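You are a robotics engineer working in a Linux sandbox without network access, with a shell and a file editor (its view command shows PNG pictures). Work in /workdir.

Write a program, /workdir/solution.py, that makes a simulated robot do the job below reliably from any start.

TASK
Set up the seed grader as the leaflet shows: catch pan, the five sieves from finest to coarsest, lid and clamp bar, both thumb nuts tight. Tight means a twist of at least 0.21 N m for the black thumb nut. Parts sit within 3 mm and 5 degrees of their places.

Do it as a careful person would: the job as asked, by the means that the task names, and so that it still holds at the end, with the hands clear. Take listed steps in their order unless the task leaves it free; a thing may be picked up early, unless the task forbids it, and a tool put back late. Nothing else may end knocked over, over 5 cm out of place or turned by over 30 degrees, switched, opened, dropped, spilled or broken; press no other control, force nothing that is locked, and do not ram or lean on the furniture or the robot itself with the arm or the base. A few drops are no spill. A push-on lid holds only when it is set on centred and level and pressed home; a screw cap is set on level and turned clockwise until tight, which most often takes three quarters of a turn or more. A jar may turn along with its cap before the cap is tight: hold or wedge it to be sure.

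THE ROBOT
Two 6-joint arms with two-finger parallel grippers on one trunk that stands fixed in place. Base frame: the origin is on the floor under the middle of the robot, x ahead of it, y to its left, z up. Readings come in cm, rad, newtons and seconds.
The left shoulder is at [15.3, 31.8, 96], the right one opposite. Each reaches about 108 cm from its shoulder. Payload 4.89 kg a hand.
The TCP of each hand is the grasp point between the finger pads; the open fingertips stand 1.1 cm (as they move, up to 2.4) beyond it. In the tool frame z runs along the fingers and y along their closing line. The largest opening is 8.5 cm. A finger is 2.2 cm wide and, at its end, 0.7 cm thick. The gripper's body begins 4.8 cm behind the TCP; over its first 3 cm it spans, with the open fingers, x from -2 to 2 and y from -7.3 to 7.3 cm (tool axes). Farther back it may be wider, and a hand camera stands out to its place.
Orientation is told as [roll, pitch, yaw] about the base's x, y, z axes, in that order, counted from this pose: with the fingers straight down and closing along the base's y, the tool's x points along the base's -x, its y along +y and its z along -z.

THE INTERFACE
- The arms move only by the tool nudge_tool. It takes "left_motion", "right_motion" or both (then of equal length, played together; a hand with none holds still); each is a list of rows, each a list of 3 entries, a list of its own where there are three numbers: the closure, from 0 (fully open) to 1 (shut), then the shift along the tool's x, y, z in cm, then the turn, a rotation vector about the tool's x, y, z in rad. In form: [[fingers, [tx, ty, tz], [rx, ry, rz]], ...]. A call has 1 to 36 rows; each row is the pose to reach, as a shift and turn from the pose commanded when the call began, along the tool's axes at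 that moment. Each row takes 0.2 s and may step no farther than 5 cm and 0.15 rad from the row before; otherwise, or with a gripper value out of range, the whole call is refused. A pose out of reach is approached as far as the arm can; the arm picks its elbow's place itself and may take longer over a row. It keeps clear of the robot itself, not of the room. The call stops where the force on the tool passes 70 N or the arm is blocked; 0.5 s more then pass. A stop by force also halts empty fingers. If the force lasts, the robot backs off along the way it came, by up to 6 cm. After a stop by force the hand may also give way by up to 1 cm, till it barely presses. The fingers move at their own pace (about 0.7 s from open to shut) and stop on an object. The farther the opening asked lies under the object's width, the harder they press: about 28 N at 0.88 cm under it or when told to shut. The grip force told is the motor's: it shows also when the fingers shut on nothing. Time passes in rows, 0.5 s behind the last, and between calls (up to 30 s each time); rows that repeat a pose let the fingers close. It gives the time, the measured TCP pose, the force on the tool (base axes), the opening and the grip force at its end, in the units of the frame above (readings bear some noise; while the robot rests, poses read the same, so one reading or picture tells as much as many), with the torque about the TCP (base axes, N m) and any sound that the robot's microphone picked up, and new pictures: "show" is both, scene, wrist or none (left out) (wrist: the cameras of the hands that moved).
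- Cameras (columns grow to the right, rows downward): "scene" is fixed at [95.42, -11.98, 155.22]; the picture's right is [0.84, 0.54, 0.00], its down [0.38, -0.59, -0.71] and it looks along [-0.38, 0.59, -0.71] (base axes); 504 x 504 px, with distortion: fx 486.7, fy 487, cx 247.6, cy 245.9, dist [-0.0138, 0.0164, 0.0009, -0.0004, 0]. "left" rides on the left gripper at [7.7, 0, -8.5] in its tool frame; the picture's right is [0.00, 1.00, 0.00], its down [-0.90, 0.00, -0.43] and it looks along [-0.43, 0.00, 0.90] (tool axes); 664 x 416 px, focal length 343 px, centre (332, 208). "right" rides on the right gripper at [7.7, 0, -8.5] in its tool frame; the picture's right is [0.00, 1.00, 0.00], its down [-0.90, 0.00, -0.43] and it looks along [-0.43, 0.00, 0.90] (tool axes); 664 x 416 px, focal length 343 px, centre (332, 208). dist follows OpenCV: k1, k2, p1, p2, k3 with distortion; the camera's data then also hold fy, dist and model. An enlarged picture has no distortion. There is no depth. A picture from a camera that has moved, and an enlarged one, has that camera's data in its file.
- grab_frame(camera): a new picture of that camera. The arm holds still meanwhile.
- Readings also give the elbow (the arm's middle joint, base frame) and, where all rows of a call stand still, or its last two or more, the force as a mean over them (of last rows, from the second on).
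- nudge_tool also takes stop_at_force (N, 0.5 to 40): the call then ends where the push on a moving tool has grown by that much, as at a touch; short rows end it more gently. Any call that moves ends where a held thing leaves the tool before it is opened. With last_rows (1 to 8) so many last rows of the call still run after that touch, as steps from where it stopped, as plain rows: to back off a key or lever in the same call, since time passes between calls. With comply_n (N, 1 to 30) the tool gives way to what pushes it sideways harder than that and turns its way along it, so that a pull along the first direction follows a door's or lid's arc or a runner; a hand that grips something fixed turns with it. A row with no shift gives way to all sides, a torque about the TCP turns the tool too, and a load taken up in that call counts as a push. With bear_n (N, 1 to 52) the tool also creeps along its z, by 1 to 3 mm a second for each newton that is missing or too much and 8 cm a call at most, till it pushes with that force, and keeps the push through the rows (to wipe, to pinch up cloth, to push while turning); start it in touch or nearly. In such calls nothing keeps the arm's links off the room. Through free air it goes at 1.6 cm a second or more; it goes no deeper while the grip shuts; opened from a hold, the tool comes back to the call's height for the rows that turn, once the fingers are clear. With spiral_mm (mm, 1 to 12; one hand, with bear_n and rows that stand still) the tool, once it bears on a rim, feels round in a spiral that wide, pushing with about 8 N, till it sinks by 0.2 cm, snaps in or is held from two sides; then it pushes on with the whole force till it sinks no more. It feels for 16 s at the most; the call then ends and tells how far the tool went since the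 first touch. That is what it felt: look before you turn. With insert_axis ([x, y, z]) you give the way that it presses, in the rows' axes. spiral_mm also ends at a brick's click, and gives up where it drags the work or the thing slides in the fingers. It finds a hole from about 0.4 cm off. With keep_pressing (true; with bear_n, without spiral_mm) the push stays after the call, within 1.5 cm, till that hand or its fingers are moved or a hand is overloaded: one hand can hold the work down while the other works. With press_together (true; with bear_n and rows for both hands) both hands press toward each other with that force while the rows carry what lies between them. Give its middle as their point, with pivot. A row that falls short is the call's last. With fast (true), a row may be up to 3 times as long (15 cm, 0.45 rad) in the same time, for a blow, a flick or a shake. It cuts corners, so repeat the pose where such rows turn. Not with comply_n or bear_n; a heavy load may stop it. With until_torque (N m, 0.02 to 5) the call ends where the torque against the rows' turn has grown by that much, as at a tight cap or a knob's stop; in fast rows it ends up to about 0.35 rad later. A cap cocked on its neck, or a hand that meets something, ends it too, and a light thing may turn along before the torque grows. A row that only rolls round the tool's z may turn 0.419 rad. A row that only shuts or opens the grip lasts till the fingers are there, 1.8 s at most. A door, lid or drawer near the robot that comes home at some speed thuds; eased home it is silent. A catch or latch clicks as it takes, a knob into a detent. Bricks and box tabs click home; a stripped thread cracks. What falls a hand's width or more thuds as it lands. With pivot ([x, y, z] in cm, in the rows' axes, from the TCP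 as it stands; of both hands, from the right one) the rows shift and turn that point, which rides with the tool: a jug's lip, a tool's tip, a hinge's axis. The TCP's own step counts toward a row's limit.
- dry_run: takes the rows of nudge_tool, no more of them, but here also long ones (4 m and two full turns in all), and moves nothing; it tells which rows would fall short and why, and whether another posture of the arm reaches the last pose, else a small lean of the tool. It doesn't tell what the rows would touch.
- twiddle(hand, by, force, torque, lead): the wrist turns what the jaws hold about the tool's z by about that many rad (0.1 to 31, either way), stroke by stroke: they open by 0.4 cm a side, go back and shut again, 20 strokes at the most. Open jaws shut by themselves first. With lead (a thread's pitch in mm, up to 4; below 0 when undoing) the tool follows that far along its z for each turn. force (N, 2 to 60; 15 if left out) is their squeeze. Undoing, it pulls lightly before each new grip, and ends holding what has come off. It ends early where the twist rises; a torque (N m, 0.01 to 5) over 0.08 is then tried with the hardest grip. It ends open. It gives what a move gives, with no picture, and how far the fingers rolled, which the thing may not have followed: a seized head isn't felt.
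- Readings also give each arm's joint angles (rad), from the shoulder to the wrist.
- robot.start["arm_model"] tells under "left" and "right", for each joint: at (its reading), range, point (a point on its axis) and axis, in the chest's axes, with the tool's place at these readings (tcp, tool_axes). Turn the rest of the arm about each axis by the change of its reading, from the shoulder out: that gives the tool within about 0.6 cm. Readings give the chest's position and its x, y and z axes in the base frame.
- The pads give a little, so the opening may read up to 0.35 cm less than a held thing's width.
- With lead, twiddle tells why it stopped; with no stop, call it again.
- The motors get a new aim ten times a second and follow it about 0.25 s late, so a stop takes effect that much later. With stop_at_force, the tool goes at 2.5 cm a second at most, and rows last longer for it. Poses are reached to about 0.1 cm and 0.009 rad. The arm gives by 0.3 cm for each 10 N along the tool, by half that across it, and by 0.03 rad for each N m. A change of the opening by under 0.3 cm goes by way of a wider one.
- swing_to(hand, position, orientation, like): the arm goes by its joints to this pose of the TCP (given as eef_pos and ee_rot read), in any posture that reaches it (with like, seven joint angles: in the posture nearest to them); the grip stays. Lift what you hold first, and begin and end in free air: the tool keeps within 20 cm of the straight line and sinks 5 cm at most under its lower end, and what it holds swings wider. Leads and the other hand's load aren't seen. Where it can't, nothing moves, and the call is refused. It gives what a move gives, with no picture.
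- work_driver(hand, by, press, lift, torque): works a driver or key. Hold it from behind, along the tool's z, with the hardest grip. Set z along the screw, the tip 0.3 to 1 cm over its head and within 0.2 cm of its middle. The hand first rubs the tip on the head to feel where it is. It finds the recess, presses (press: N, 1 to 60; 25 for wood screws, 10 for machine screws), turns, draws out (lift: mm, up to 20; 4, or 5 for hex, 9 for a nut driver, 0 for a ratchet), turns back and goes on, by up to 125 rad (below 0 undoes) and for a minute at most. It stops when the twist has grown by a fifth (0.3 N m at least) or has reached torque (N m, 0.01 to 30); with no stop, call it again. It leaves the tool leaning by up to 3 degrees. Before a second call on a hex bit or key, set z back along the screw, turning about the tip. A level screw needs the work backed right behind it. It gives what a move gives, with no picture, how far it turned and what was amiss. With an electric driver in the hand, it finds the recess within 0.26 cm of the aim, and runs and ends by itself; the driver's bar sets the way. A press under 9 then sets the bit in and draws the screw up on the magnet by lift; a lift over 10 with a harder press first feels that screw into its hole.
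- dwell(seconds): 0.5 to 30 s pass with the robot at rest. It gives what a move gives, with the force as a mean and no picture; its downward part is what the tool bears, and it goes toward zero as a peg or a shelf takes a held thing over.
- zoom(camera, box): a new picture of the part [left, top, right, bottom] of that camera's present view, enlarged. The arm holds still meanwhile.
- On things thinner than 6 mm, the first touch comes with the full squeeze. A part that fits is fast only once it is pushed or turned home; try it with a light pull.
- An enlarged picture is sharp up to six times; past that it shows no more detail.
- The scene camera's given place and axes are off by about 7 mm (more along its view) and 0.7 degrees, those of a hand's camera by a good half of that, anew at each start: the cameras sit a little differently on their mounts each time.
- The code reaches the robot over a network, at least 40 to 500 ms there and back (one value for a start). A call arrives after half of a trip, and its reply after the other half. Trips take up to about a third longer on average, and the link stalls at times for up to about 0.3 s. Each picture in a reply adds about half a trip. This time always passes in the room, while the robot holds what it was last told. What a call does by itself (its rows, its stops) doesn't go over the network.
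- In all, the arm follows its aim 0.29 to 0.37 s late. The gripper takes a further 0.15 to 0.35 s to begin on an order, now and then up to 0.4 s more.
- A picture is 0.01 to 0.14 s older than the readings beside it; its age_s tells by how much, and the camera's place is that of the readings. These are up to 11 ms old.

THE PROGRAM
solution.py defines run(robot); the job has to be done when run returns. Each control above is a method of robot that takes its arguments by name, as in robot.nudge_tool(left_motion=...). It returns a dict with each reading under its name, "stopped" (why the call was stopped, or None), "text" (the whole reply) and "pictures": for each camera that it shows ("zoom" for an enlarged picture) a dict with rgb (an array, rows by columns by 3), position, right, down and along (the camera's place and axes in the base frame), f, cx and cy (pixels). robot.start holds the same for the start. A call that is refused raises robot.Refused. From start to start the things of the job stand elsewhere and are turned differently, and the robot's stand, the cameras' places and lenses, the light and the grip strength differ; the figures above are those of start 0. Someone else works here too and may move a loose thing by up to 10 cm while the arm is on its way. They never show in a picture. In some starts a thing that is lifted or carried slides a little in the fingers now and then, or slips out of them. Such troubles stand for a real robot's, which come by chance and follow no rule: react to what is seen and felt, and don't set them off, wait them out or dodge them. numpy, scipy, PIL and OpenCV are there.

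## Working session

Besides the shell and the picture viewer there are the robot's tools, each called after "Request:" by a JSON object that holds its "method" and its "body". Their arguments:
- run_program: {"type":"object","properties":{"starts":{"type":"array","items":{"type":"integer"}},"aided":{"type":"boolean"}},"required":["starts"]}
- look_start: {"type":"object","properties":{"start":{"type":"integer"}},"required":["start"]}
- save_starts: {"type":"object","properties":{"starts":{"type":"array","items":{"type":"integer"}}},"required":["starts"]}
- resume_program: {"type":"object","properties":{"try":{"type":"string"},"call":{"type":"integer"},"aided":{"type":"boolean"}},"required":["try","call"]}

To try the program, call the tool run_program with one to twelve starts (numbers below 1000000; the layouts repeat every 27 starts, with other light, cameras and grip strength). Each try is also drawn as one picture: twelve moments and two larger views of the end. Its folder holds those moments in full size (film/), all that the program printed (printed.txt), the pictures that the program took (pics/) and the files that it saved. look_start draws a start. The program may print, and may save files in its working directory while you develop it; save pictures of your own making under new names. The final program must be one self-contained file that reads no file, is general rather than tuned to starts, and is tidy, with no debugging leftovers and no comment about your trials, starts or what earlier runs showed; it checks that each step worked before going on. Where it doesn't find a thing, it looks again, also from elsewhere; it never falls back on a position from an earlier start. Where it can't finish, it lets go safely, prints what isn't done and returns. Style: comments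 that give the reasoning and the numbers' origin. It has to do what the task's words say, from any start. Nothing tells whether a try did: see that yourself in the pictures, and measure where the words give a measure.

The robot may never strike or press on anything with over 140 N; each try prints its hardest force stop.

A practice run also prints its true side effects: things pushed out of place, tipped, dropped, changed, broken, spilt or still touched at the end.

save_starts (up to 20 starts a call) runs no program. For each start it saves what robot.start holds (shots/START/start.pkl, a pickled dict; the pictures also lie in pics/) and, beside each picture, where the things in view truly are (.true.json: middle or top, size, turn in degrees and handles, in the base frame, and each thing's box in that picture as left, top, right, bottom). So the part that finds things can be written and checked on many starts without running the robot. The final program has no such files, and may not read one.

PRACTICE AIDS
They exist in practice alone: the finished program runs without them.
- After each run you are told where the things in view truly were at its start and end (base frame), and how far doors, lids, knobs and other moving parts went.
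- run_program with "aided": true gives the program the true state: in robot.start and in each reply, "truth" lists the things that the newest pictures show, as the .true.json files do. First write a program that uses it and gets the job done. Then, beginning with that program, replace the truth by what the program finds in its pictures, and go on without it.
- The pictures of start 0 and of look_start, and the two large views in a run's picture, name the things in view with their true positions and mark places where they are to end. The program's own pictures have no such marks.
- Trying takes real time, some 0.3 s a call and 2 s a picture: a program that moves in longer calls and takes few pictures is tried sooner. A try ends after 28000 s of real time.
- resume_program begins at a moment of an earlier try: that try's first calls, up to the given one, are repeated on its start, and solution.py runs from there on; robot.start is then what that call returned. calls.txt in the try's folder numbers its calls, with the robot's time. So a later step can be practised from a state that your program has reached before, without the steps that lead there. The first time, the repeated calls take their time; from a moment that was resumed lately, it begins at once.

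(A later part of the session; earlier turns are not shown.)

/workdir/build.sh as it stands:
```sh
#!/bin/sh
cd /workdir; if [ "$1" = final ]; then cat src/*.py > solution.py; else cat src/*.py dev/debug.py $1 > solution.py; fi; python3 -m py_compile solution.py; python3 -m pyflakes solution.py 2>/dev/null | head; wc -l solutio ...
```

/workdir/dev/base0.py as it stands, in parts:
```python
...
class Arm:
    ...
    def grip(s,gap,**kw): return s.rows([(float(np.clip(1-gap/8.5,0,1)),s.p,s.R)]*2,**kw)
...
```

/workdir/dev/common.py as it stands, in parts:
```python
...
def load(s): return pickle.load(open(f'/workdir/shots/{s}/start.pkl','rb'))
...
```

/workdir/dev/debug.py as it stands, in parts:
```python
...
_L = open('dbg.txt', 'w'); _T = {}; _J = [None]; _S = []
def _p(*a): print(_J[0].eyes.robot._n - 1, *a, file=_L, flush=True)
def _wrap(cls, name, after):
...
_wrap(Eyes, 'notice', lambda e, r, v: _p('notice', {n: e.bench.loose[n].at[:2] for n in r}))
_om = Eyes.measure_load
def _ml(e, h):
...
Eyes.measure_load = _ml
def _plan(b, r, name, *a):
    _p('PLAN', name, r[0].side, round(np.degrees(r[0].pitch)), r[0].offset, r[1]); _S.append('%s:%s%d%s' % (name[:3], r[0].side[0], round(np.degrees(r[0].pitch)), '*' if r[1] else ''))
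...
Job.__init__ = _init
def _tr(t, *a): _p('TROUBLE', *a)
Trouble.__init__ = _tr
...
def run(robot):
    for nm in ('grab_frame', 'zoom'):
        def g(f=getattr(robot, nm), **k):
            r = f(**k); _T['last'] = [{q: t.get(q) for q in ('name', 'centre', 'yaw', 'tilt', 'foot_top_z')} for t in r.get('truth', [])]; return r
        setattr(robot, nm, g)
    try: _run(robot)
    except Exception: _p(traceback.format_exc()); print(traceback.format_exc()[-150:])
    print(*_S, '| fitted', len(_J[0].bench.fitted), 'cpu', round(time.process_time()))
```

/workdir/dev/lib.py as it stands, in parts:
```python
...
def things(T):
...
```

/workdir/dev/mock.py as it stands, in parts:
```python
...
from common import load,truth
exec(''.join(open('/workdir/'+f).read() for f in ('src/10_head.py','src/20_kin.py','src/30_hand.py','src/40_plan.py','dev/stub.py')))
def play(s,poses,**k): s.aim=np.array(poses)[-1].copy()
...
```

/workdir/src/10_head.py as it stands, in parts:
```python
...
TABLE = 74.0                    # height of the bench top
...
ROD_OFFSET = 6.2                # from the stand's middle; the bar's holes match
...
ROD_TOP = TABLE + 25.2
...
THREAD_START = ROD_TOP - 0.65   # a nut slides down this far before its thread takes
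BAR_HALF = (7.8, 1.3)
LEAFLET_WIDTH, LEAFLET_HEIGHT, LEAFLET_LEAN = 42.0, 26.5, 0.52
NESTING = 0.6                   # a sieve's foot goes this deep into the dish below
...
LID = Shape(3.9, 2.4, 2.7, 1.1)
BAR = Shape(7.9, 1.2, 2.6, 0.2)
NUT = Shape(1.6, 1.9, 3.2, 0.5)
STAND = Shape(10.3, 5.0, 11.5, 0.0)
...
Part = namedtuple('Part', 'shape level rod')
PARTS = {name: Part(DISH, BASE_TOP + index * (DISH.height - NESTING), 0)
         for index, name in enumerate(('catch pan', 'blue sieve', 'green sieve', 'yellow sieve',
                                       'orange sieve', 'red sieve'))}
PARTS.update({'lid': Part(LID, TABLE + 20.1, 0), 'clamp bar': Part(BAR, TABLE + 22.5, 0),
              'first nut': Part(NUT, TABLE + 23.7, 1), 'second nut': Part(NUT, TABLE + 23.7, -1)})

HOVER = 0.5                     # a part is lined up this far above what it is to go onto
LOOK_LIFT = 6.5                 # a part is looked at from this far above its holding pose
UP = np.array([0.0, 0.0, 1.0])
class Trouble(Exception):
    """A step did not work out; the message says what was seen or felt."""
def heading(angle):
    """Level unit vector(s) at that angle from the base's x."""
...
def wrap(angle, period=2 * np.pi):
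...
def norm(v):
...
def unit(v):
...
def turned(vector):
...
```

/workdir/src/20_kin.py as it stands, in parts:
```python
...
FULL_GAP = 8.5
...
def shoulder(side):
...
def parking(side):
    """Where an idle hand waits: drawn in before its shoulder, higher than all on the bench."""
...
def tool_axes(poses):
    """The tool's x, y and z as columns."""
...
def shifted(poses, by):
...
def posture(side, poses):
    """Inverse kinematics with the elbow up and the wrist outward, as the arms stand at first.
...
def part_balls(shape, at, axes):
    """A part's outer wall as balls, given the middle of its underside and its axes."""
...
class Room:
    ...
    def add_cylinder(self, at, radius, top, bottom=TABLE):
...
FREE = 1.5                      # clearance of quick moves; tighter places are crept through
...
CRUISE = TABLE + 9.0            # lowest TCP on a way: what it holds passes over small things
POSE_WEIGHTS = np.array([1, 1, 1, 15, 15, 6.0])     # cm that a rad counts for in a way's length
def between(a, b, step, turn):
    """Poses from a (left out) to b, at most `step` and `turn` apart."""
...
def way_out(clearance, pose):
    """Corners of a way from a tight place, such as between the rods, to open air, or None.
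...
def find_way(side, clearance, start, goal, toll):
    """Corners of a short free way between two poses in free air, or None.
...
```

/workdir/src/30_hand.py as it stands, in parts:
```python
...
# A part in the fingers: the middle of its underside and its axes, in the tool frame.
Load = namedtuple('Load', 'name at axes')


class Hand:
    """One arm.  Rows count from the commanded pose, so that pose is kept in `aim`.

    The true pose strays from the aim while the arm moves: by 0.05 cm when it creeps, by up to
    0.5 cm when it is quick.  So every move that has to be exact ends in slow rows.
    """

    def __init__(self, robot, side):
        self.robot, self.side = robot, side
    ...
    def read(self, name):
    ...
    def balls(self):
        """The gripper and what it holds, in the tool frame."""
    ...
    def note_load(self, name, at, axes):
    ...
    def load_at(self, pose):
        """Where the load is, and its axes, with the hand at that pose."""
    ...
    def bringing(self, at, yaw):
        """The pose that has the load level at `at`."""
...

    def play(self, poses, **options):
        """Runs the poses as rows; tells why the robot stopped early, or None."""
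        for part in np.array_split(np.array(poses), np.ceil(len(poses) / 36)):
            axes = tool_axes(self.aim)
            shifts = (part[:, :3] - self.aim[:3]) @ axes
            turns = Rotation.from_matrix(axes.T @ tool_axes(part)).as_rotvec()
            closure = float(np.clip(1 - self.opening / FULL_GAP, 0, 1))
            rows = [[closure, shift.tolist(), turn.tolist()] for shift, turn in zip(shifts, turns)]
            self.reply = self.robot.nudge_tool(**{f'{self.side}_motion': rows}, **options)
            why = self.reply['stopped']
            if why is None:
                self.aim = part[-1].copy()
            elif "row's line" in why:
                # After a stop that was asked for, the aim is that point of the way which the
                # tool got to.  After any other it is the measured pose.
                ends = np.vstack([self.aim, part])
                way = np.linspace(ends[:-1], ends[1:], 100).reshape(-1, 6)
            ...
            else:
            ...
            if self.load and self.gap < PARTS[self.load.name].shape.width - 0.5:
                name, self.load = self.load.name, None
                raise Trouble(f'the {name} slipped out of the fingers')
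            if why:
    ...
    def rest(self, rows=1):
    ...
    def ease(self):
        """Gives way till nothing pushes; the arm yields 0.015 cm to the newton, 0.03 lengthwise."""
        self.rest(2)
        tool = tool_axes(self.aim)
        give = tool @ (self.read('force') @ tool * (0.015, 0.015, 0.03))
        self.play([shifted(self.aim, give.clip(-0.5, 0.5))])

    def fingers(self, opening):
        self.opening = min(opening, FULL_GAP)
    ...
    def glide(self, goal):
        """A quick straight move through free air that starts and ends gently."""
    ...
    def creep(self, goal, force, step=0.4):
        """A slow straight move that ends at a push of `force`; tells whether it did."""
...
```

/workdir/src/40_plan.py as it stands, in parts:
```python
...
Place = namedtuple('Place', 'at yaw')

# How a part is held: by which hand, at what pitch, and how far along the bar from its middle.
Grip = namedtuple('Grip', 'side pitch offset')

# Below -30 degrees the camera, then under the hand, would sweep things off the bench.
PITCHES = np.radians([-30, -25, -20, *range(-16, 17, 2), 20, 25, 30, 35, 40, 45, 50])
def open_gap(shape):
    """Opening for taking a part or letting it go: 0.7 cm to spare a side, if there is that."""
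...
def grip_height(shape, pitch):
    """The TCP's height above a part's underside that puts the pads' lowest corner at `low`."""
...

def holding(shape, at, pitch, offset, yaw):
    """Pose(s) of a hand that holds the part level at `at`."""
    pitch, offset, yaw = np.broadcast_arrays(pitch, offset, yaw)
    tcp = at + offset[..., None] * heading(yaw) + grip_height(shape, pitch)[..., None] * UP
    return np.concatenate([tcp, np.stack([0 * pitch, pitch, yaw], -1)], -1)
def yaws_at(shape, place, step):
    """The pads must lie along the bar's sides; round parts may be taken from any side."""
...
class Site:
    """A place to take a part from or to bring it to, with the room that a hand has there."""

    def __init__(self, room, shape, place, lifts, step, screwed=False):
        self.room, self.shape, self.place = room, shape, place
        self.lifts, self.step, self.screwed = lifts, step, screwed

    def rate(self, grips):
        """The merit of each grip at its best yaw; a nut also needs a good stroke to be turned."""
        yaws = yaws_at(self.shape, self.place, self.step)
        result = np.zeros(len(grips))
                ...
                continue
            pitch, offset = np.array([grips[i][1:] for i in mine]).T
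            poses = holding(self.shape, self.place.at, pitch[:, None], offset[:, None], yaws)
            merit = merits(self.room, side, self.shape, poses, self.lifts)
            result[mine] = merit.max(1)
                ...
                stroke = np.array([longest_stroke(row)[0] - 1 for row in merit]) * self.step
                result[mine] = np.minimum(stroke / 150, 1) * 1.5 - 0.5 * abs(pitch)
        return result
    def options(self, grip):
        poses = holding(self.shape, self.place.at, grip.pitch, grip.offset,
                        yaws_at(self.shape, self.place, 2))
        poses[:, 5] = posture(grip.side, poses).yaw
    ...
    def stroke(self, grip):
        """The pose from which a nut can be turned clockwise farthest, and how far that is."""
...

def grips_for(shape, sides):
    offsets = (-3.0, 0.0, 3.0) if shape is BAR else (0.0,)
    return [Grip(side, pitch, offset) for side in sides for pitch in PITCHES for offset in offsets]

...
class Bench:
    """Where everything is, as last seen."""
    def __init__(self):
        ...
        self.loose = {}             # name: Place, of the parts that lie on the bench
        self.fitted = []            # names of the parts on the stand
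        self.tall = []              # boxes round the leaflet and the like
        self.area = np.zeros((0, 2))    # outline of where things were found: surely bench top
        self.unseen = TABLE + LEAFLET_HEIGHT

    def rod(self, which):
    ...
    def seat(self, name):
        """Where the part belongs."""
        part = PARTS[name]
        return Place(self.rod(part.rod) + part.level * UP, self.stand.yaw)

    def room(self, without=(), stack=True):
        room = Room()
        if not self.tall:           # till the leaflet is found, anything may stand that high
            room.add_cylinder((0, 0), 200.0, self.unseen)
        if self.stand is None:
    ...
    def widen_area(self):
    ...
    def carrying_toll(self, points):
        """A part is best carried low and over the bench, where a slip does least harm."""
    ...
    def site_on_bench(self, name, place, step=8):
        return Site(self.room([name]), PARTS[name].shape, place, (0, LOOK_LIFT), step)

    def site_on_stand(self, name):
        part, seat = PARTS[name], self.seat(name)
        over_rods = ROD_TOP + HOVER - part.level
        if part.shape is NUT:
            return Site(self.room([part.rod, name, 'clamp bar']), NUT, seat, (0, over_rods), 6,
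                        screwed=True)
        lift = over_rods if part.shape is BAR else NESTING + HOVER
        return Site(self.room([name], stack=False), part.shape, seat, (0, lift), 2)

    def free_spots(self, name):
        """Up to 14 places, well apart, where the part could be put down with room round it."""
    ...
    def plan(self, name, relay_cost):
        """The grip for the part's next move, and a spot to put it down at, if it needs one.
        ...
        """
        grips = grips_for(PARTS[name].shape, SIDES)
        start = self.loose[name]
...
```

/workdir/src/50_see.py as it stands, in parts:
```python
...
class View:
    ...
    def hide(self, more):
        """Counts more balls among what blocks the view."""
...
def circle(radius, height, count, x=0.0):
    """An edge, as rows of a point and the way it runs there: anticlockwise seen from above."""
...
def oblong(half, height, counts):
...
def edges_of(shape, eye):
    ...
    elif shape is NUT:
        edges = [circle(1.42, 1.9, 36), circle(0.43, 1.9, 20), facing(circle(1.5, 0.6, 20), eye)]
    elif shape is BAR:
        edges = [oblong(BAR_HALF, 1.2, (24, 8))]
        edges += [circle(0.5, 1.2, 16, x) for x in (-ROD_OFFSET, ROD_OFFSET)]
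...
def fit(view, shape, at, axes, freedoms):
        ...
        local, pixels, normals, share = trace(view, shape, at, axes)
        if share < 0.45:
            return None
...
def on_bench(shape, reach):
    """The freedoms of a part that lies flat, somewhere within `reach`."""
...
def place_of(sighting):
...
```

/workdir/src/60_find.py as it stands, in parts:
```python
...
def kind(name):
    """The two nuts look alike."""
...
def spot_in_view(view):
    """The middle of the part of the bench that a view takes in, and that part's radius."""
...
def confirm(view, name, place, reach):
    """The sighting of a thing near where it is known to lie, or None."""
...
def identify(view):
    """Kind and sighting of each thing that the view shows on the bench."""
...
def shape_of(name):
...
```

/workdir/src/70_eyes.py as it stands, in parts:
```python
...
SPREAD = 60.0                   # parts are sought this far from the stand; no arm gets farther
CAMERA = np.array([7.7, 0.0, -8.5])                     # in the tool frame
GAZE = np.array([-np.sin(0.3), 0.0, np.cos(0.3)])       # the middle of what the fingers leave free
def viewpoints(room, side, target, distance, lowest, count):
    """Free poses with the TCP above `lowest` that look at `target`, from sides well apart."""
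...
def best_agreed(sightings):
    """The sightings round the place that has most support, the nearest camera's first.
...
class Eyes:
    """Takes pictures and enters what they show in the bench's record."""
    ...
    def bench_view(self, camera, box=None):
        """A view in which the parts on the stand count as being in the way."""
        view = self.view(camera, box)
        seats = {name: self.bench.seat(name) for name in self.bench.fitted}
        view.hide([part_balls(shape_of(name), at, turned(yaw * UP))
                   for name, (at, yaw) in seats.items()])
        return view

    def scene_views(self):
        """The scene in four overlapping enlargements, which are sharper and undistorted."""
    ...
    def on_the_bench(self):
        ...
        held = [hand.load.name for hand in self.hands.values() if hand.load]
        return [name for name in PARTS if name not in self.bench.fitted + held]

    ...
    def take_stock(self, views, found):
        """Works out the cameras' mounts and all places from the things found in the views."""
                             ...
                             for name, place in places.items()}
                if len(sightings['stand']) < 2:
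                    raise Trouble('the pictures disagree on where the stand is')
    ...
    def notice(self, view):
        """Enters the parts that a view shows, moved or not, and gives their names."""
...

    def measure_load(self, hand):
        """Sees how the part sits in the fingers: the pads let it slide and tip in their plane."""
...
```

```bash
cd /workdir && cp -r src dev/src_v1 && python3 - <<'EOF'
import re
def sub(f, a, b, n=1):
    s=open(f).read(); assert s.count(a)>=1, (f,a); s=s.replace(a,b) if n==0 else s.replace(a,b,n); open(f,'w').write(s)
H='src/10_head.py'
sub(H,"HOVER = 0.5                     # a part is lined up this far above what it is to go onto",
      "HOVER = 1.2                     # a part is brought in this high, in case it slides in the fingers")
sub(H,"Part(BAR, TABLE + 22.5, 0)","Part(BAR, TABLE + 22.6, 0)")
sub(H,"Part(LID, TABLE + 20.1, 0)","Part(LID, TABLE + 20.0, 0)")

F='src/30_hand.py'
sub(F,"Load = namedtuple('Load', 'name at axes')\n","""Load = namedtuple('Load', 'name at axes')

# How a part is held: by which hand, at what pitch, and how far the TCP is ahead of and above the
# middle of its underside.
Grip = namedtuple('Grip', 'side pitch offset height')
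""")
sub(F,"""    def play(self, poses, **options):""","""    def grip(self):
        pose = self.bringing(np.zeros(3), 0.0)
        return Grip(self.side, pose[4], pose[0], pose[2])

    def play(self, poses, **options):""")
sub(F,"""                name, self.load = self.load.name, None
                raise Trouble(f'the {name} slipped out of the fingers')""","""                slip, self.load = Slip(self.load.name, self.load_at(self.pose)[0]), None
                raise slip""")
sub(F,"""class Hand:""","""class Slip(Trouble):
    def __init__(self, name, at):
        super().__init__(f'the {name} slipped out of the fingers')
        self.name, self.at = name, at


class Hand:""")
sub(F,'''        """Gives way till nothing pushes; the arm yields 0.015 cm to the newton, 0.03 lengthwise."""
        self.rest(2)
        tool = tool_axes(self.aim)
        give = tool @ (self.read('force') @ tool * (0.015, 0.015, 0.03))
        self.play([shifted(self.aim, give.clip(-0.5, 0.5))])
''','''        """Gives way till nothing pushes; the arm yields 0.015 cm to the newton, 0.03 lengthwise."""
        if norm(self.read('force')) > 2:
            self.rest(2)
            tool = tool_axes(self.aim)
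            give = tool @ (self.read('force') @ tool * (0.015, 0.015, 0.03))
            self.play([shifted(self.aim, give.clip(-0.5, 0.5))])
''')
s=open(F).read().rstrip('\n')+'''

    def creep_to_height(self, height, force, step=0.4):
        return self.creep(shifted(self.aim, (height - self.aim[2]) * UP), force, step)


'''
open(F,'w').write(s)

P='src/40_plan.py'
sub(P,"""# How a part is held: by which hand, at what pitch, and how far along the bar from its middle.
Grip = namedtuple('Grip', 'side pitch offset')

""","")
sub(P,'''def holding(shape, at, pitch, offset, yaw):
    """Pose(s) of a hand that holds the part level at `at`."""
    pitch, offset, yaw = np.broadcast_arrays(pitch, offset, yaw)
    tcp = at + offset[..., None] * heading(yaw) + grip_height(shape, pitch)[..., None] * UP''','''def holding(at, pitch, offset, height, yaw):
    """Pose(s) of a hand that holds a part level at `at`."""
    pitch, offset, height, yaw = np.broadcast_arrays(pitch, offset, height, yaw)
    tcp = at + offset[..., None] * heading(yaw) + height[..., None] * UP''')
sub(P,'''            pitch, offset = np.array([grips[i][1:] for i in mine]).T
            poses = holding(self.shape, self.place.at, pitch[:, None], offset[:, None], yaws)
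''','''            poses = holding(self.place.at, *np.array([grips[i][1:] for i in mine]).T[..., None], yaws)
''')
sub(P,"np.minimum(stroke / 150, 1) * 1.5 - 0.5 * abs(pitch)","np.minimum(stroke / 150, 1) * 1.5 - 0.5 * abs(poses[:, 0, 4])")
sub(P,'''        poses = holding(self.shape, self.place.at, grip.pitch, grip.offset,
                        yaws_at(self.shape, self.place, 2))''','''        poses = holding(self.place.at, *grip[1:], yaws_at(self.shape, self.place, 2))''')
sub(P,'''    return [Grip(side, pitch, offset) for side in sides for pitch in PITCHES for offset in offsets]''',
'''    return [Grip(side, pitch, offset, grip_height(shape, pitch))
            for side in SIDES for pitch in PITCHES for offset in offsets]''')
sub(P,"def grips_for(shape, sides):","def grips_for(shape):")
sub(P,"grips_for(PARTS[name].shape, SIDES)","grips_for(PARTS[name].shape)")
sub(P,'''        self.fitted = []            # names of the parts on the stand
        self.tall = []              # boxes round the leaflet and the like
        self.area = np.zeros((0, 2))    # outline of where things were found: surely bench top
        self.unseen = TABLE + LEAFLET_HEIGHT
''','''        self.fitted = {}            # name: height of the underside, of the parts on the stand
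        self.tall = []              # the box round the leaflet, once it is found
        self.area = []              # outline of where things were found: surely bench top
''')
sub(P,'''        """Where the part belongs."""
        part = PARTS[name]
        return Place(self.rod(part.rod) + part.level * UP, self.stand.yaw)''','''        """Where the part is, or is to be put, on the stand."""
        part = PARTS[name]
        return Place(self.rod(part.rod) + self.fitted.get(name, part.level) * UP, self.stand.yaw)''')
sub(P,'''        if not self.tall:           # till the leaflet is found, anything may stand that high
            room.add_cylinder((0, 0), 200.0, self.unseen)''','''        if not len(self.area):      # till the bench has been looked over, the leaflet may be anywhere
            room.add_cylinder((0, 0), 200.0, TABLE + LEAFLET_HEIGHT)''')
sub(P,'''    def site_on_stand(self, name):
        part, seat = PARTS[name], self.seat(name)
        over_rods = ROD_TOP + HOVER - part.level
        if part.shape is NUT:
            return Site(self.room([part.rod, name, 'clamp bar']), NUT, seat, (0, over_rods), 6,
                        screwed=True)
''','''    def site_on_stand(self, name):
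        part, seat = PARTS[name], self.seat(name)
        over_rods = ROD_TOP + HOVER - part.level
        if part.shape is NUT:
            room, screwed = self.room([part.rod, name, 'clamp bar']), name in self.fitted
            lowest = NUT_HOME - seat.at[2] if screwed else 0
            return Site(room, NUT, seat, (lowest, over_rods), 6, screwed)
''')
sub(H,"""              'first nut': Part(NUT, TABLE + 23.7, 1), 'second nut': Part(NUT, TABLE + 23.7, -1)})
""","""              'first nut': Part(NUT, THREAD_START, 1), 'second nut': Part(NUT, THREAD_START, -1)})
NUTS = [name for name, part in PARTS.items() if part.shape is NUT]
""")
sub(H,"BAR_HALF = (7.8, 1.3)\n","NUT_HOME = TABLE + 23.75        # and is tight here, on the bar\nBAR_HALF = (7.8, 1.3)\n")
S='src/50_see.py'
sub(S,"circle(1.42, 1.9, 36), circle(0.43, 1.9, 20)","circle(1.4, 1.9, 36), circle(0.41, 1.9, 20)")
sub(S,"oblong(BAR_HALF, 1.2, (24, 8))","oblong(np.subtract(BAR_HALF, 0.03), 1.2, (24, 8))")
EOF
cd dev && python3 t_h2.py | tail -15; cat > t_plan.py <<'EOF'
from lib import *
import sys
starts=[int(a) for a in sys.argv[1:]] or range(27)
for s in starts:
    T={}
    for f in glob.glob(f'/workdir/shots/{s}/pics/*.true.json'):
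        j=json.load(open(f))
        for t in (j if isinstance(j,list) else j['things']): T[(t['name'],tuple(t['centre']))]=t
    P=things(list(T.values())); b=Bench(); b.stand=P.pop('stand'); b.loose=P; b.widen_area()
    out=[]
    for n in PARTS:
        g=grips_for(PARTS[n].shape); r=b.site_on_stand(n).rate(g); k=r.argmax()
        out.append('%s%d:%.2f'%(g[k].side[0],round(np.degrees(g[k].pitch)),r[k]))
        b.loose.pop(n,None); b.fitted[n]=PARTS[n].level
    for n in NUTS:
        g=grips_for(NUT); S=b.site_on_stand(n); r=S.rate(g); k=r.argmax()
        out.append('T%s%d:%d'%(g[k].side[0],round(np.degrees(g[k].pitch)),np.degrees(S.stroke(g[k])[1]))); b.fitted[n]=NUT_HOME
    print(s,*out,flush=True)
EOF
time python3 t_plan.py
```

```text
pan 16 
 [-0.02 -0.01 -0.   -0.02 -0.01 -0.   -0.02 -0.01  0.02 -0.02 -0.01  0.01  0.57  0.54  0.58  0.66] 
 [0.07 0.09 0.03 0.07 0.08 0.03 0.07 0.08 0.04 0.07 0.08 0.05 0.11 0.11 0.06 0.05]
sieve 50 
 [-0.05 -0.01  0.   -0.06 -0.02  0.   -0.05 -0.02  0.02 -0.06 -0.02  0.01  0.6   0.61  0.62  0.72] 
 [0.06 0.06 0.04 0.06 0.06 0.04 0.06 0.06 0.05 0.05 0.06 0.04 0.11 0.1  0.09 0.05]
lid 6 
 [-0.08 -0.01 -0.02 -0.07 -0.03 -0.02 -0.08 -0.02 -0.02 -0.04 -0.02 -0.06  0.76  0.7   0.68  0.76] 
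 [0.04 0.05 0.02 0.03 0.04 0.02 0.04 0.04 0.03 0.03 0.04 0.04 0.04 0.09 0.07 0.06]
bar 6 
 [-0.02 -0.04  0.01 -0.02 -0.07  0.01 -0.02 -0.07  0.03 -0.01 -0.07  0.02  0.89  0.85  0.83  0.87] 
 [0.04 0.04 0.05 0.03 0.03 0.05 0.04 0.03 0.06 0.03 0.03 0.06 0.07 0.08 0.09 0.06]
nut 5 
 [-0.06 -0.01 -0.01 -0.04  0.02 -0.01 -0.06  0.01 -0.01 -0.04  0.01 -0.05  0.59  0.63  0.62  0.62] 
 [0.04 0.01 0.02 0.04 0.08 0.02 0.04 0.08 0.07 0.15 0.08 0.19 0.09 0.05 0.05 0.08]
0 l2:0.80 l0:1.45 l0:1.49 l0:1.49 l0:1.49 l0:1.50 l0:1.50 l0:1.50 l0:1.50 l0:1.50 Tl0:229 Tl0:229
1 r0:1.28 r0:1.27 r-2:1.22 r-4:1.29 r-8:1.47 r-10:1.46 r-12:1.46 l-30:1.41 r-12:1.47 l-16:1.46 Tr-30:154 Tl-30:140
2 l0:1.40 l0:1.46 l0:1.50 l0:1.50 l0:1.50 l0:1.50 l0:1.50 l0:1.49 l0:1.50 l0:1.50 Tl0:229 Tl0:229
3 r0:1.40 r0:1.46 r0:1.50 r0:1.50 r0:1.50 r0:1.50 r-2:1.49 r-2:1.48 r0:1.50 r-12:1.47 Tr0:229 Tr-30:154
4 r2:0.83 r0:1.45 r0:1.49 r0:1.49 r0:1.49 r0:1.50 r0:1.50 r0:1.50 r0:1.50 r-10:1.47 Tr0:229 Tr-16:154
5 r0:1.39 r0:1.45 r0:1.49 r0:1.49 r0:1.49 r0:1.49 r0:1.49 r0:1.48 r-4:1.49 r0:1.50 Tr0:229 Tr0:229
6 r0:1.39 r0:1.45 r0:1.45 r-2:1.49 r-4:1.48 r-6:1.48 r-8:1.47 r-20:1.43 r-6:1.48 r-20:1.45 Tr-2:158 Tr-30:132
7 r0:1.39 r0:1.45 r0:1.49 r-2:1.49 r-4:1.48 r-6:1.47 r-8:1.47 r30:1.40 r-6:1.48 r-14:1.46 Tr-6:156 Tr-30:144
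8 r0:1.39 r0:1.45 r0:1.49 r0:1.49 r0:1.49 r-2:1.49 r-4:1.49 r-8:1.46 r-2:1.49 r-14:1.46 Tr0:229 Tr-30:148
9 r0:1.39 r0:1.45 r0:1.49 r0:1.49 r0:1.49 r0:1.49 r-2:1.49 r-6:1.46 r0:1.50 l-10:1.47 Tr0:229 Tl-20:150
10 r0:1.20 r0:1.18 r-2:1.16 r-4:1.23 r-8:1.45 r-10:1.46 r-12:1.46 r40:1.37 r-12:1.47 l-20:1.45 Tr-25:154 Tl-30:132
11 r0:1.39 r0:1.45 r0:1.49 r-2:1.49 r-4:1.48 r-6:1.47 r-8:1.47 l-25:1.42 r-10:1.47 r-12:1.47 Tr-25:156 Tr-25:152
12 l0:1.39 l0:1.45 l0:1.49 l0:1.49 l0:1.49 l0:1.49 l0:1.49 l0:1.48 l0:1.50 l0:1.50 Tl0:229 Tl0:229
13 r0:1.25 r0:1.24 r-2:1.20 r-4:1.26 r-8:1.46 r-12:1.46 r-12:1.46 r50:1.05 r-12:1.47 r-20:1.45 Tr-30:154 Tr-30:130
14 r0:1.39 r0:1.45 r0:1.49 r0:1.49 r0:1.49 r-2:1.49 r-4:1.48 r-14:1.44 r-4:1.49 r-12:1.47 Tr0:229 Tr-30:152
15 l0:1.29 l0:1.46 l0:1.50 l0:1.50 l0:1.50 l0:1.50 l0:1.50 l0:1.49 l0:1.50 l0:1.50 Tl0:229 Tl0:229
16 r-6:0.46 r-8:0.43 r-8:0.44 r-10:0.46 r-14:0.62 r-16:0.80 r-25:1.42 l40:1.36 l-25:1.43 r-25:1.43 Tl-30:112 Tr-30:114
17 r2:0.93 r0:1.45 r0:1.49 r0:1.49 r0:1.50 r0:1.50 r-2:1.49 r0:1.49 r0:1.50 r-16:1.46 Tr0:229 Tr-30:138
18 r0:1.07 r-2:0.95 r-2:1.03 r-4:1.11 r-8:1.35 r-12:1.46 r-14:1.46 r35:1.38 r-12:1.47 l-25:1.43 Tr-20:146 Tl-30:108
19 r0:1.26 r0:1.24 r-2:1.20 r-4:1.27 r-8:1.47 r-10:1.46 r-12:1.46 l40:1.37 r-12:1.47 l-20:1.45 Tr-25:154 Tl-30:130
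20 r-4:0.67 r-4:0.69 r-6:0.68 r-8:0.76 r-10:0.99 r-14:1.14 r-20:1.44 l50:1.34 r-25:1.43 r-20:1.45 Tr-30:112 Tr-30:130
21 l2:0.94 l0:1.46 l0:1.49 l0:1.49 l0:1.50 l0:1.50 l0:1.50 l0:1.49 l0:1.50 l0:1.50 Tl0:229 Tl0:229
22 l0:1.36 l0:1.46 l0:1.50 l0:1.50 l0:1.50 l0:1.50 l0:1.50 l0:1.49 l0:1.50 l0:1.50 Tl0:229 Tl0:229
23 r0:1.39 r0:1.45 r0:1.49 r-2:1.49 r-2:1.48 r-4:1.48 r-8:1.47 r-20:1.43 r-6:1.48 r-16:1.46 Tr0:229 Tr-30:140
24 r0:1.39 r0:1.45 r0:1.49 r-2:1.49 r-4:1.48 r-6:1.47 r-8:1.47 r35:1.39 r-14:1.46 r-8:1.48 Tr-30:144 Tr-8:156
25 r2:0.83 r0:1.45 r0:1.49 r0:1.49 r0:1.49 r0:1.50 r-2:1.49 r0:1.50 r0:1.50 r-20:1.45 Tr0:229 Tr-30:126
26 r0:1.39 r0:1.45 r0:1.40 r-2:1.41 r-6:1.47 r-8:1.47 r-10:1.46 l-30:1.41 r-12:1.47 r-14:1.46 Tr-20:144 Tr-30:148
real	0m31.968s
user	0m30.593s
sys	0m1.287s
```

```bash
cd /workdir && grep -n "HOVER\|NUT_HOME\|NUTS" src/*.py && cd dev && sed 's/^import sys$/import sys; HOVER=0.5/' t_plan.py | sed 's/^from lib import \*/import lib; lib.HOVER=0.6\nfrom lib import */' > t_plan2.py && python3 t_plan2.py 16 20 18 13
```

```text
src/10_head.py:29:NUT_HOME = TABLE + 23.75        # and is tight here, on the bar
src/10_head.py:51:NUTS = [name for name, part in PARTS.items() if part.shape is NUT]
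src/10_head.py:53:HOVER = 1.2                     # a part is brought in this high, in case it slides in the fingers
src/40_plan.py:193:        over_rods = ROD_TOP + HOVER - part.level
src/40_plan.py:196:            lowest = NUT_HOME - seat.at[2] if screwed else 0
src/40_plan.py:198:        lift = over_rods if part.shape is BAR else NESTING + HOVER
16 r-6:0.47 r-8:0.44 r-8:0.51 r-10:0.54 r-14:0.63 r-16:0.82 r-25:1.42 l40:1.36 l-25:1.43 r-20:1.45 Tl-30:114 Tr-30:118
20 r-4:0.68 r-4:0.70 r-6:0.69 r-6:0.83 r-10:1.01 r-14:1.17 r-20:1.44 l50:1.34 r-25:1.43 r-20:1.45 Tr-30:114 Tr-30:134
18 r0:1.08 r-2:0.96 r-2:1.05 r-4:1.14 r-8:1.37 r-12:1.46 r-14:1.46 r-30:1.40 r-10:1.47 l-25:1.43 Tr-25:154 Tl-30:112
13 r0:1.26 r0:1.25 r-2:1.22 r-4:1.28 r-8:1.47 r-10:1.46 r-12:1.46 r50:1.09 r-12:1.47 r-20:1.45 Tr-25:152 Tr-30:132
```

```bash
cd /workdir && python3 - <<'EOF'
def sub(f, a, b):
    s=open(f).read(); assert s.count(a)==1, (f,a,s.count(a)); open(f,'w').write(s.replace(a,b))
sub('src/40_plan.py',"np.minimum(stroke / 150, 1) * 1.5","np.minimum(stroke / 115, 1) * 1.5")
E='src/70_eyes.py'
s=open(E).read()
s=s[:s.index("    def measure_load(self, hand):")]+'''    def take_in_hand(self, hand, name, place):
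        """Notes how the fingers have shut on a part that still stands; False if it isn't there.

        Its height is known at this moment, so one picture tells the rest to 0.05 cm.
        """
        shape = shape_of(name)
        axes = turned(hand.aim[5] * UP)
        seen = fit(self.view(hand.side), shape, place.at, axes, on_bench(shape, 0.6))
        if seen is None or seen.support < CLOSE_UP_SUPPORT:
            return False
        hand.note_load(name, seen.at, axes)
        return True

    def load_has_slid(self, hand):
        """Sees whether the load has slid or tipped between the pads, and if so notes how.

        From so near, a move along the line of sight is only known to 0.2 cm.  So the record
        stands unless the picture clearly speaks against it.
        """
        name, shape = hand.load.name, shape_of(hand.load.name)
        view, (at, axes) = self.view(hand.side), hand.load_at(hand.pose)
        ways = np.kron(np.eye(2), turned(hand.aim[5] * UP).T)[[0, 1, 2, 4]]
        fits = [fit(view, shape, at, axes, ways * np.array(reach)[:, None])
                for reach in ((0.1, 0.12, 0.1, 0.015), (0.5, 0.12, 1.3, 0.25))]
        still, slid = (seen.support if seen else 0 for seen in fits)
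        if max(still, slid) < CLOSE_UP_SUPPORT:
            raise Trouble(f'the {name} does not show in the fingers as it should')
        if slid < still + 0.1:
            return False
        hand.note_load(name, fits[1].at, fits[1].axes)
        return True

    def off_its_seat(self, view, name):
        """How far a part on the stand is seen to be from its seat; None if it doesn't show."""
        shape, (at, yaw) = shape_of(name), self.bench.seat(name)
        seen = fit(view, shape, at, turned(yaw * UP), on_bench(shape, 0.6))
        return seen.at - at if seen and seen.support > CLOSE_UP_SUPPORT else None


'''
s=s.replace("CAMERA = np.array(","CLOSE_UP_SUPPORT = 0.33         # enough to know a part by, where it is expected\nCAMERA = np.array(")
s=s.replace('''        """A view in which the parts on the stand count as being in the way."""
        view = self.view(camera, box)
        seats = {name: self.bench.seat(name) for name in self.bench.fitted}
        view.hide([part_balls(shape_of(name), at, turned(yaw * UP))
                   for name, (at, yaw) in seats.items()])
        return view
''','''        """A view in which the parts on the stand count as being in the way."""
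        view = self.view(camera, box)
        seats = {name: self.bench.seat(name) for name in self.bench.fitted}
        view.hide([part_balls(shape_of(name), at, turned(yaw * UP))
                   for name, (at, yaw) in seats.items()])
        return view
''')
s=s.replace("if name not in self.bench.fitted + held]","if name not in self.bench.fitted and name not in held]")
s=s.replace('''                if len(sightings['stand']) < 2:''','''                if not sightings['stand']:''')
open(E,'w').write(s)
sub('src/50_see.py',"if share < 0.45:","if share < (0.3 if shape is STAND else 0.45):       # a stack hides the stand's ring")
EOF
cat > src/80_job.py <<'EOF'
# ------------------------------------------------------------------------------------------
# The job
# ------------------------------------------------------------------------------------------
TOUCH = 4.0                     # a push that tells of contact; the readings' noise is under 1 N
BUMP = 7.0                      # a push that ends a move on which nothing should be met
SEATED = 0.28                   # a part that isn't home stands 0.6 cm or more too high
LEAD = 0.125 / (2 * np.pi)      # cm to the rad, of the rods' M8 thread
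TIGHT = 0.33                    # N m: well over the 0.21 asked, under the 0.45 the pads can give
PATIENCE = 6                    # mishaps with one part before the job is given up


def trial_offset(count, spacing, turnable):
    """A change of pose to feel for a hole: a sunflower spiral covers the ground evenly."""
    radius = spacing * np.sqrt(count)
    turn = turnable * min(radius, 0.12) / ROD_OFFSET * np.sin(1.7 * count)
    return np.append(radius * heading(2.4 * count), (0, 0, turn))


class Job:
    def __init__(self, robot):
        self.robot = robot
        self.hands = {side: Hand(robot, side) for side in SIDES}
        self.bench = Bench()
        self.eyes = Eyes(robot, self.hands, self.bench)
        self.middle = spot_in_view(self.eyes.view('scene'))[0]
        self.sides = sorted(SIDES, key=lambda side: norm(shoulder(side) - self.middle))
        self.lost = {}              # name: where a missing part was last known to be
        self.tight = []             # the nuts that have been felt to be tight

    def travel(self, hand, goal):
        """Takes the hand to a pose: quickly in the open, with care near things.

        A load is looked at after each leg.  If it has slid, the way ends there with False.
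        """
        room, tool = self.bench.room(), hand.balls()

        def clearance(poses):
            return room.clearance(hand.side, poses, tool)

        def along_leg(corner):
            return clearance(np.vstack([hand.aim, between(hand.aim, corner, 0.7, 0.04)]))

        def toll(points):
            return self.bench.carrying_toll(points) if hand.load else 1.0

        goal = np.append(goal[:5], posture(hand.side, goal).yaw)
        direct = along_leg(goal)
        if norm((goal - hand.aim) * POSE_WEIGHTS) < 4 and direct.min() > 0.8 * min(direct[[0, -1]]):
            corners = [goal]
        else:
            leaving, arriving = way_out(clearance, hand.aim), way_out(clearance, goal)
            way = leaving and arriving and find_way(hand.side, clearance, leaving[-1],
                                                    arriving[-1], toll)
            if not way:
                raise Trouble(f'the {hand.side} hand finds no free way to {goal[:3].round(1)}')
            corners = leaving[1:] + way + arriving[-2::-1]
        for corner in corners:
            start = hand.aim
            if along_leg(corner).min() > FREE - 0.2:
                hand.glide(corner)
            elif hand.creep(corner, BUMP):
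                hand.creep(start, BUMP)
                raise Trouble(f'the {hand.side} hand touched something on its way')
            if hand.load and self.eyes.load_has_slid(hand):
                return False
        return True

    def park(self, sides=SIDES):
        for side in sides:
            if norm(self.hands[side].aim - parking(side)) > 1:
                self.travel(self.hands[side], parking(side))

    def use(self, side):
        """Gives that hand, with the other one out of its way."""
        self.park([other for other in SIDES if other != side])
        return self.hands[side]

    def views_of(self, side, target, distance, lowest, count):
        """Takes the hand from one viewpoint to the next, giving its view from each."""
        poses = viewpoints(self.bench.room(), side, target, distance, lowest, count)
        for pose in sorted(poses, key=lambda pose: abs(pose[5] - self.hands[side].aim[5])):
            self.travel(self.use(side), pose)
            yield self.eyes.bench_view(side)

    def survey(self, side):
        """Looks the bench over with the scene camera and that hand's, and measures both mounts.

        Views from far and near and from all sides tell a shifted camera from a turned one.
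        """
        bench, views, found = self.bench, [], []

        def look(more):
            for view in more:
                views.append(view)
                found.extend(identify(view))
                # Under a stack the stand isn't known at first sight, only where it's expected.
                seen = bench.fitted and confirm(view, 'stand', bench.stand, 2.0)
                if seen:
                    found.append(('stand', seen))
            stands = best_agreed([seen for what, seen in found if what == 'stand'])
            if stands:
                bench.stand = place_of(stands[0])
            return bool(stands)

        self.park()
        self.hands[side].fingers(FULL_GAP)
        middle = bench.stand.at if look(self.eyes.scene_views()) else self.middle
        ahead = unit(middle * (1, 1, 0))
        for way in (1, -1):
            target = middle - 8 * ahead + way * 18 * SIDES[side] * np.cross(UP, ahead)
            look(self.views_of(side, target, 48, ROD_TOP + 10, 1))
        if not (bench.stand and look(self.views_of(side, bench.stand.at + 19 * UP, 21,
                                                   ROD_TOP + 6, 3))):
            raise Trouble('the stand is nowhere to be seen')
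        self.eyes.take_stock(views, found)

    def search(self, name):
        """Looks for a part round where it was last, then over the whole bench with each hand."""
        if name in self.lost:
            target = np.append(self.lost[name][:2], TABLE)
            for side in sorted(SIDES, key=lambda side: norm(self.hands[side].aim[:3] - target)):
                for view in self.views_of(side, target, 32, CRUISE + 6, 3):
                    if name in self.eyes.notice(view):
                        return
        for side in self.sides:
            self.survey(side)
            if name in self.bench.loose:
                return
        raise Trouble(f'the {name} is nowhere to be seen')

    def approach(self, name, relay_cost):
        """Brings a hand over the part, once more if it finds that the part has been moved."""
        bench = self.bench
        for _ in range(6):
            if name not in bench.loose:
                self.search(name)
            grip, spot = bench.plan(name, relay_cost)
            if grip.side not in self.eyes.mounts:
                self.survey(grip.side)
                continue
            hand, place = self.use(grip.side), bench.loose[name]
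            site = bench.site_on_bench(name, spot) if spot else bench.site_on_stand(name)
            pose = bench.site_on_bench(name, place).pose(grip, site.pose(grip, hand.aim[5])[5])
            self.travel(hand, shifted(pose, LOOK_LIFT * UP))
            hand.fingers(open_gap(site.shape))
            if name not in self.eyes.notice(self.eyes.bench_view(hand.side)):
                self.lost[name] = bench.loose.pop(name).at
            elif norm(bench.loose[name].at - place.at) < 0.7:
                return hand, spot, bench.site_on_bench(name, bench.loose[name]).pose(grip, pose[5])
        raise Trouble(f'the {name} is never where it was last seen')

    def grasp(self, hand, name, pose):
        """Lowers the open fingers round the part, takes it and lifts it."""
        shape, above = shape_of(name), shifted(pose, LOOK_LIFT * UP)
        if norm((above - hand.aim) * POSE_WEIGHTS) > 0.3:
            self.travel(hand, above)
        touched = hand.creep(pose, TOUCH)
        if not touched:
            hand.fingers(shape.width - 1)
        if (touched or abs(hand.gap - shape.width) > 0.35
                or not self.eyes.take_in_hand(hand, name, self.bench.loose[name])):
            hand.fingers(open_gap(shape))
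            hand.creep(above, BUMP)
            raise Trouble(f'the fingers did not get round the {name}')
        self.lost[name] = self.bench.loose.pop(name).at
        if hand.creep(above, BUMP):
            raise Trouble(f'the {name} caught on something as it was lifted')

    def set_down(self, hand, site):
        """Carries the load to its site and lets it go there, once it has gone all the way down."""
        self.eyes.load_has_slid(hand)
        for _ in range(8):
            home = hand.bringing(site.place.at, site.pose(hand.grip(), hand.aim[5])[5])
            if self.travel(hand, shifted(home, site.lifts[1] * UP)):
                self.feel_home(hand, home, site.depth)
                return self.let_go(hand)
        raise Trouble(f'the {hand.load.name} keeps sliding in the fingers')

    def feel_home(self, hand, home, depth):
        """Lowers the load to `home`, where it sits `depth` deep in a rim or on a rod.

        The bar's holes leave less play than the arm's error, so where the load stands up, it is
        lifted a little and tried close by.  Rubbing it about would drag the stand along.
        """
        name, start = hand.load.name, hand.aim
        middle, spacing, count = home, 0.075, 0
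        hand.creep(shifted(home, (depth + HOVER / 2) * UP), TOUCH, 0.25)
        for _ in range(90):
            hand.creep_to_height(home[2] - 0.4, TOUCH, 0.12)
            height = hand.pose[2] - home[2]
            if abs(height) < SEATED:
                return
            if not 0 < height < depth + 0.4:
                break
            count = count % 30 + 1
            if height < depth - 0.4:    # it has gone in part of the way: go on finely from here
                middle, spacing, count, depth = hand.aim, 0.03, 1, height
            trial = middle + trial_offset(count, spacing, shape_of(name) is BAR)
            trial[2] = hand.aim[2] + 0.3
            hand.creep(trial, TOUCH, 0.12)
            hand.ease()
        hand.creep_to_height(start[2], 2 * BUMP)
        raise Trouble(f'the {name} stops {height:.1f} cm above its place')

    def let_go(self, hand):
        shape, hand.load = shape_of(hand.load.name), None
        hand.ease()
        hand.fingers(open_gap(shape))

    def put_back(self, hand):
        """Puts the load on the bench, so that it can be taken anew."""
        name = hand.load.name
        sites = [self.bench.site_on_bench(name, spot) for spot in self.bench.free_spots(name)]
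        if not sites:
            raise Trouble(f'there is no room to put the {name} down')
        site = max(sites, key=lambda site: site.rate([hand.grip()])[0]
                   - 0.01 * norm(site.place.at - hand.aim[:3]))
        self.set_down(hand, site)
        self.bench.loose[name] = site.place

    def inspect(self, hand, name):
        """Looks whether a part is on its seat, now that the fingers have left it."""
        poses = viewpoints(self.bench.room(), hand.side, self.bench.seat(name).at, 21,
                           ROD_TOP + 6, 4)
        for pose in sorted(poses, key=lambda pose: abs(pose[5] - hand.aim[5])):
            self.travel(hand, pose)
            if self.eyes.off_its_seat(self.eyes.view(hand.side), name) is not None:
                return
        print(f'The {name} went home by feel, but does not show there.')

    def fit_part(self, name):
        """Takes a part to its seat, by way of a spot on the bench if it has to be held anew."""
        for relay_cost in (0.25, 1.0, np.inf):
            hand, spot, pose = self.approach(name, relay_cost)
            self.grasp(hand, name, pose)
            if spot is None:
                break
            self.set_down(hand, self.bench.site_on_bench(name, spot))
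            self.bench.loose[name] = spot
        self.set_down(hand, self.bench.site_on_stand(name))
        self.bench.fitted[name] = PARTS[name].level
        self.inspect(hand, name)

    def tighten(self, name):
        """Runs a nut down its thread, stroke by stroke, till the wrist feels that it is tight.

        The hand has to lean to reach the rods, so it can't just roll: it swings round the rod.
        """
        bench, site, grips = self.bench, self.bench.site_on_stand(name), grips_for(NUT)
        known = [grip.side in self.eyes.mounts for grip in grips]
        grip = grips[(site.rate(grips) + 0.3 * np.array(known)).argmax()]
        if grip.side not in self.eyes.mounts:
            self.survey(grip.side)
        hand, (start, angle) = self.use(grip.side), bench.site_on_stand(name).stroke(grip)
        self.travel(hand, shifted(start, site.lifts[1] * UP))
        hand.fingers(open_gap(NUT))
        if hand.creep(start, TOUCH, 0.2):
            raise Trouble(f'the fingers did not get round the {name}')
        off = self.eyes.off_its_seat(self.eyes.view(hand.side), name)
        if off is not None:
            hand.creep(shifted(start, off), TOUCH, 0.05)
        while bench.fitted[name] > NUT_HOME - 0.35:
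            hand.fingers(NUT.width - 1)
            if abs(hand.gap - NUT.width) > 0.35:
                hand.fingers(open_gap(NUT))
                self.lost[name] = bench.seat(name).at
                del bench.fitted[name]
                raise Trouble(f'the {name} is not on its rod')
            hand.ease()
            start = hand.aim
            # 0.06 cm down is a push of 2 N, which makes the thread take.
            end = start - (0, 0, LEAD * angle + 0.06, 0, 0, angle)
            stiff = hand.play(between(shifted(start, -0.06 * UP), end, 1, 0.06), until_torque=0.25)
            twist = 0.0
            while stiff and hand.aim[5] > end[5] and twist < TIGHT:
                hand.play([hand.aim - (0, 0, 0, 0, 0, 0.05)] * 4)
                twist = hand.twist()
            sunk = LEAD * (start[5] - hand.aim[5])
            bench.fitted[name] -= sunk
            hand.fingers(open_gap(NUT))
            if twist >= TIGHT:
                if bench.fitted[name] > NUT_HOME + SEATED:
                    raise Trouble(f'the {name} jams before it is down on the bar')
                self.tight.append(name)
                return self.inspect(hand, name)
            if hand.creep(shifted(start, -sunk * UP), BUMP):
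                raise Trouble(f'the open fingers touched something at the {name}')
        raise Trouble(f'the {name} does not get tight')

    def steps_left(self):
        return ([(self.fit_part, name) for name in PARTS if name not in self.bench.fitted]
                + [(self.tighten, name) for name in NUTS if name not in self.tight])

    def work(self):
        """Goes through the steps.  After a mishap the bench is looked over afresh."""
        for side, hand in self.hands.items():
            hand.glide(parking(side))
        mishaps, sure = 0, False
        while self.steps_left() and mishaps < PATIENCE:
            try:
                for hand in self.hands.values():
                    if hand.load:
                        self.put_back(hand)
                if not sure:
                    self.survey(self.sides[mishaps // 2 % 2])
                    sure = True
                step, name = self.steps_left()[0]
                step(name)
                mishaps = 0
            except (Trouble, self.robot.Refused) as trouble:
                print(f'Mishap: {trouble}.')
                mishaps, sure = mishaps + 1, False
                if isinstance(trouble, Slip):
                    self.lost[trouble.name] = trouble.at

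    def leave(self):
        """Stands down whatever is still held, clears the hands and says how far the job got."""
        for side, hand in self.hands.items():
            try:
                if hand.load:
                    hand.creep_to_height(TABLE, TOUCH)
                    self.let_go(hand)
                self.park([side])
            except (Trouble, self.robot.Refused) as trouble:
                print(f'Mishap: {trouble}.')
                hand.creep_to_height(parking(side)[2], BUMP)
        for step, name in self.steps_left():
            print(f'Not done: the {name} is not {"tight" if step == self.tighten else "in place"}.')
        if not self.steps_left():
            print('The grader is set up and both nuts are tight.')


def run(robot):
    job = Job(robot)
    try:
        job.work()
    finally:
        job.leave()
EOF
python3 - <<'EOF'
def sub(f, a, b):
    s=open(f).read(); assert s.count(a)==1, (f,a,s.count(a)); open(f,'w').write(s.replace(a,b))
P='/workdir/src/40_plan.py'
sub(P,'''    """A place to take a part from or to bring it to, with the room that a hand has there."""

    def __init__(self, room, shape, place, lifts, step, screwed=False):
        self.room, self.shape, self.place = room, shape, place
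''','''    """A place to take a part from or to bring it to, with the room that a hand has there.

    depth: how far the part goes into a rim or down a rod; lifts: the lowest and highest that the
    hand gets there, counted from its holding pose; step: degrees between the yaws tried.
    """

    def __init__(self, room, shape, place, depth, lifts, step, screwed=False):
        self.room, self.shape, self.place, self.depth = room, shape, place, depth
''')
sub(P,"PARTS[name].shape, place, (0, LOOK_LIFT), step)","PARTS[name].shape, place, 0.0, (0, LOOK_LIFT), step)")
s=open(P).read()
a=s.index("    def site_on_stand"); b=s.index("    def free_spots")
s=s[:a]+'''    def site_on_stand(self, name):
        part, seat = PARTS[name], self.seat(name)
        depth = ROD_TOP - part.level if part.shape in (BAR, NUT) else NESTING
        if part.shape is not NUT:
            return Site(self.room([name], stack=False), part.shape, seat, depth,
                        (0, depth + HOVER), 2)
        screwed = name in self.fitted
        return Site(self.room([part.rod, name, 'clamp bar']), NUT, seat, depth,
                    (screwed * (NUT_HOME - seat.at[2]), depth + HOVER), 6, screwed)

'''+s[b:]
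open(P,'w').write(s)

D='/workdir/dev/debug.py'
s=open(D).read()
a=s.index("_om = Eyes.measure_load"); b=s.index("def _plan(")
s=s[:a]+'''def _true(name, near):
    c = [t for t in _T['last'] if kind(name) in t['name'] and ('lid' in t['name']) == (name == 'lid')]
    return min(c, key=lambda t: norm(np.array(t['centre']) - near)) if c else None
_om = Eyes.load_has_slid
def _ml(e, h):
    a, A = h.load_at(h.pose); _F.clear()
    try: r = _om(e, h); return r
    finally:
        b, B = h.load_at(h.pose); Y = turned(h.aim[5] * UP); t = _true(h.load.name, b)
        if norm(a - b) > 1e-6: _S.append('slid%.2f' % norm(a - b))
        _p('LOAD', h.load.name, (b - a) @ Y, np.degrees(Rotation.from_matrix(B @ A.T).as_rotvec() @ Y)[1].round(1), 'sup', np.array([f.support if f else -1 for f in _F]), 'TRUE-est', t and ((np.array(t['centre']) - b - B[:, 2] * shape_of(h.load.name).height / 2) @ Y, t['tilt']))
Eyes.load_has_slid = _ml
_F = []; _ofit = fit
def fit(*a):
    r = _ofit(*a); _F.append(r); del _F[:-4]; return r
_wrap(Eyes, 'take_in_hand', lambda e, r, h, n, p: _p('TAKE', n, r, _F[-1] and (_F[-1].at - p.at, round(_F[-1].support, 2))))
def _seat(e, r, v, n):
    f = _F[-1]; b = e.bench; t = _true(n, b.seat(n).at); ts = _true('stand', b.stand.at)
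    v.hide([part_balls(shape_of(k), b.seat(k).at, turned(b.stand.yaw * UP)) for k in b.fitted])
    s = fit(v, STAND, b.stand.at, turned(b.stand.yaw * UP), on_bench(STAND, 0.6))
    _p('SEAT', n, r, f and round(f.support, 2), 'true', t and np.array(t['centre']) - b.seat(n).at - shape_of(n).height / 2 * UP, t and t['tilt'],
       'stand', s and (s.at - b.stand.at, np.degrees(place_of(s).yaw - b.stand.yaw).round(1), round(s.support, 2)), 'true', ts and (np.array(ts['centre'][:2]) - b.stand.at[:2], round(wrap(ts['yaw'] - np.degrees(b.stand.yaw), 180), 1)))
_wrap(Eyes, 'off_its_seat', _seat)
_ofh = Job.feel_home
def _fh(j, h, home, depth):
    n0, name = j.robot._n, h.load.name
    try: _ofh(j, h, home, depth)
    finally:
        _p('HOME', name, depth, j.robot._n - n0, h.pose - home)
        if j.robot._n - n0 > 2: _S.append('(%d)' % (j.robot._n - n0))
Job.feel_home = _fh
_ot = Job.tighten
def _ti(j, name):
    _p('TIGHTEN', name)
    try: _ot(j, name)
    finally: _S.append('T%.2f' % j.bench.fitted.get(name, 0))
Job.tighten = _ti
'''+s[b:]
s=s.replace("def _tr(t, *a): _p('TROUBLE', *a)","def _tr(t, *a): t.args = a; _p('TROUBLE', *a); _S.append('!')")
s=s.replace("def _p(*a): print(_J[0].eyes.robot._n - 1,","def _p(*a): print(_J[0].robot._n - 1,")
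s=s.replace("'cpu', round(time.process_time()))","'cpu', round(time.process_time()))")
open(D,'w').write(s)
EOF
./build.sh
```

```text
1737 solution.py
```

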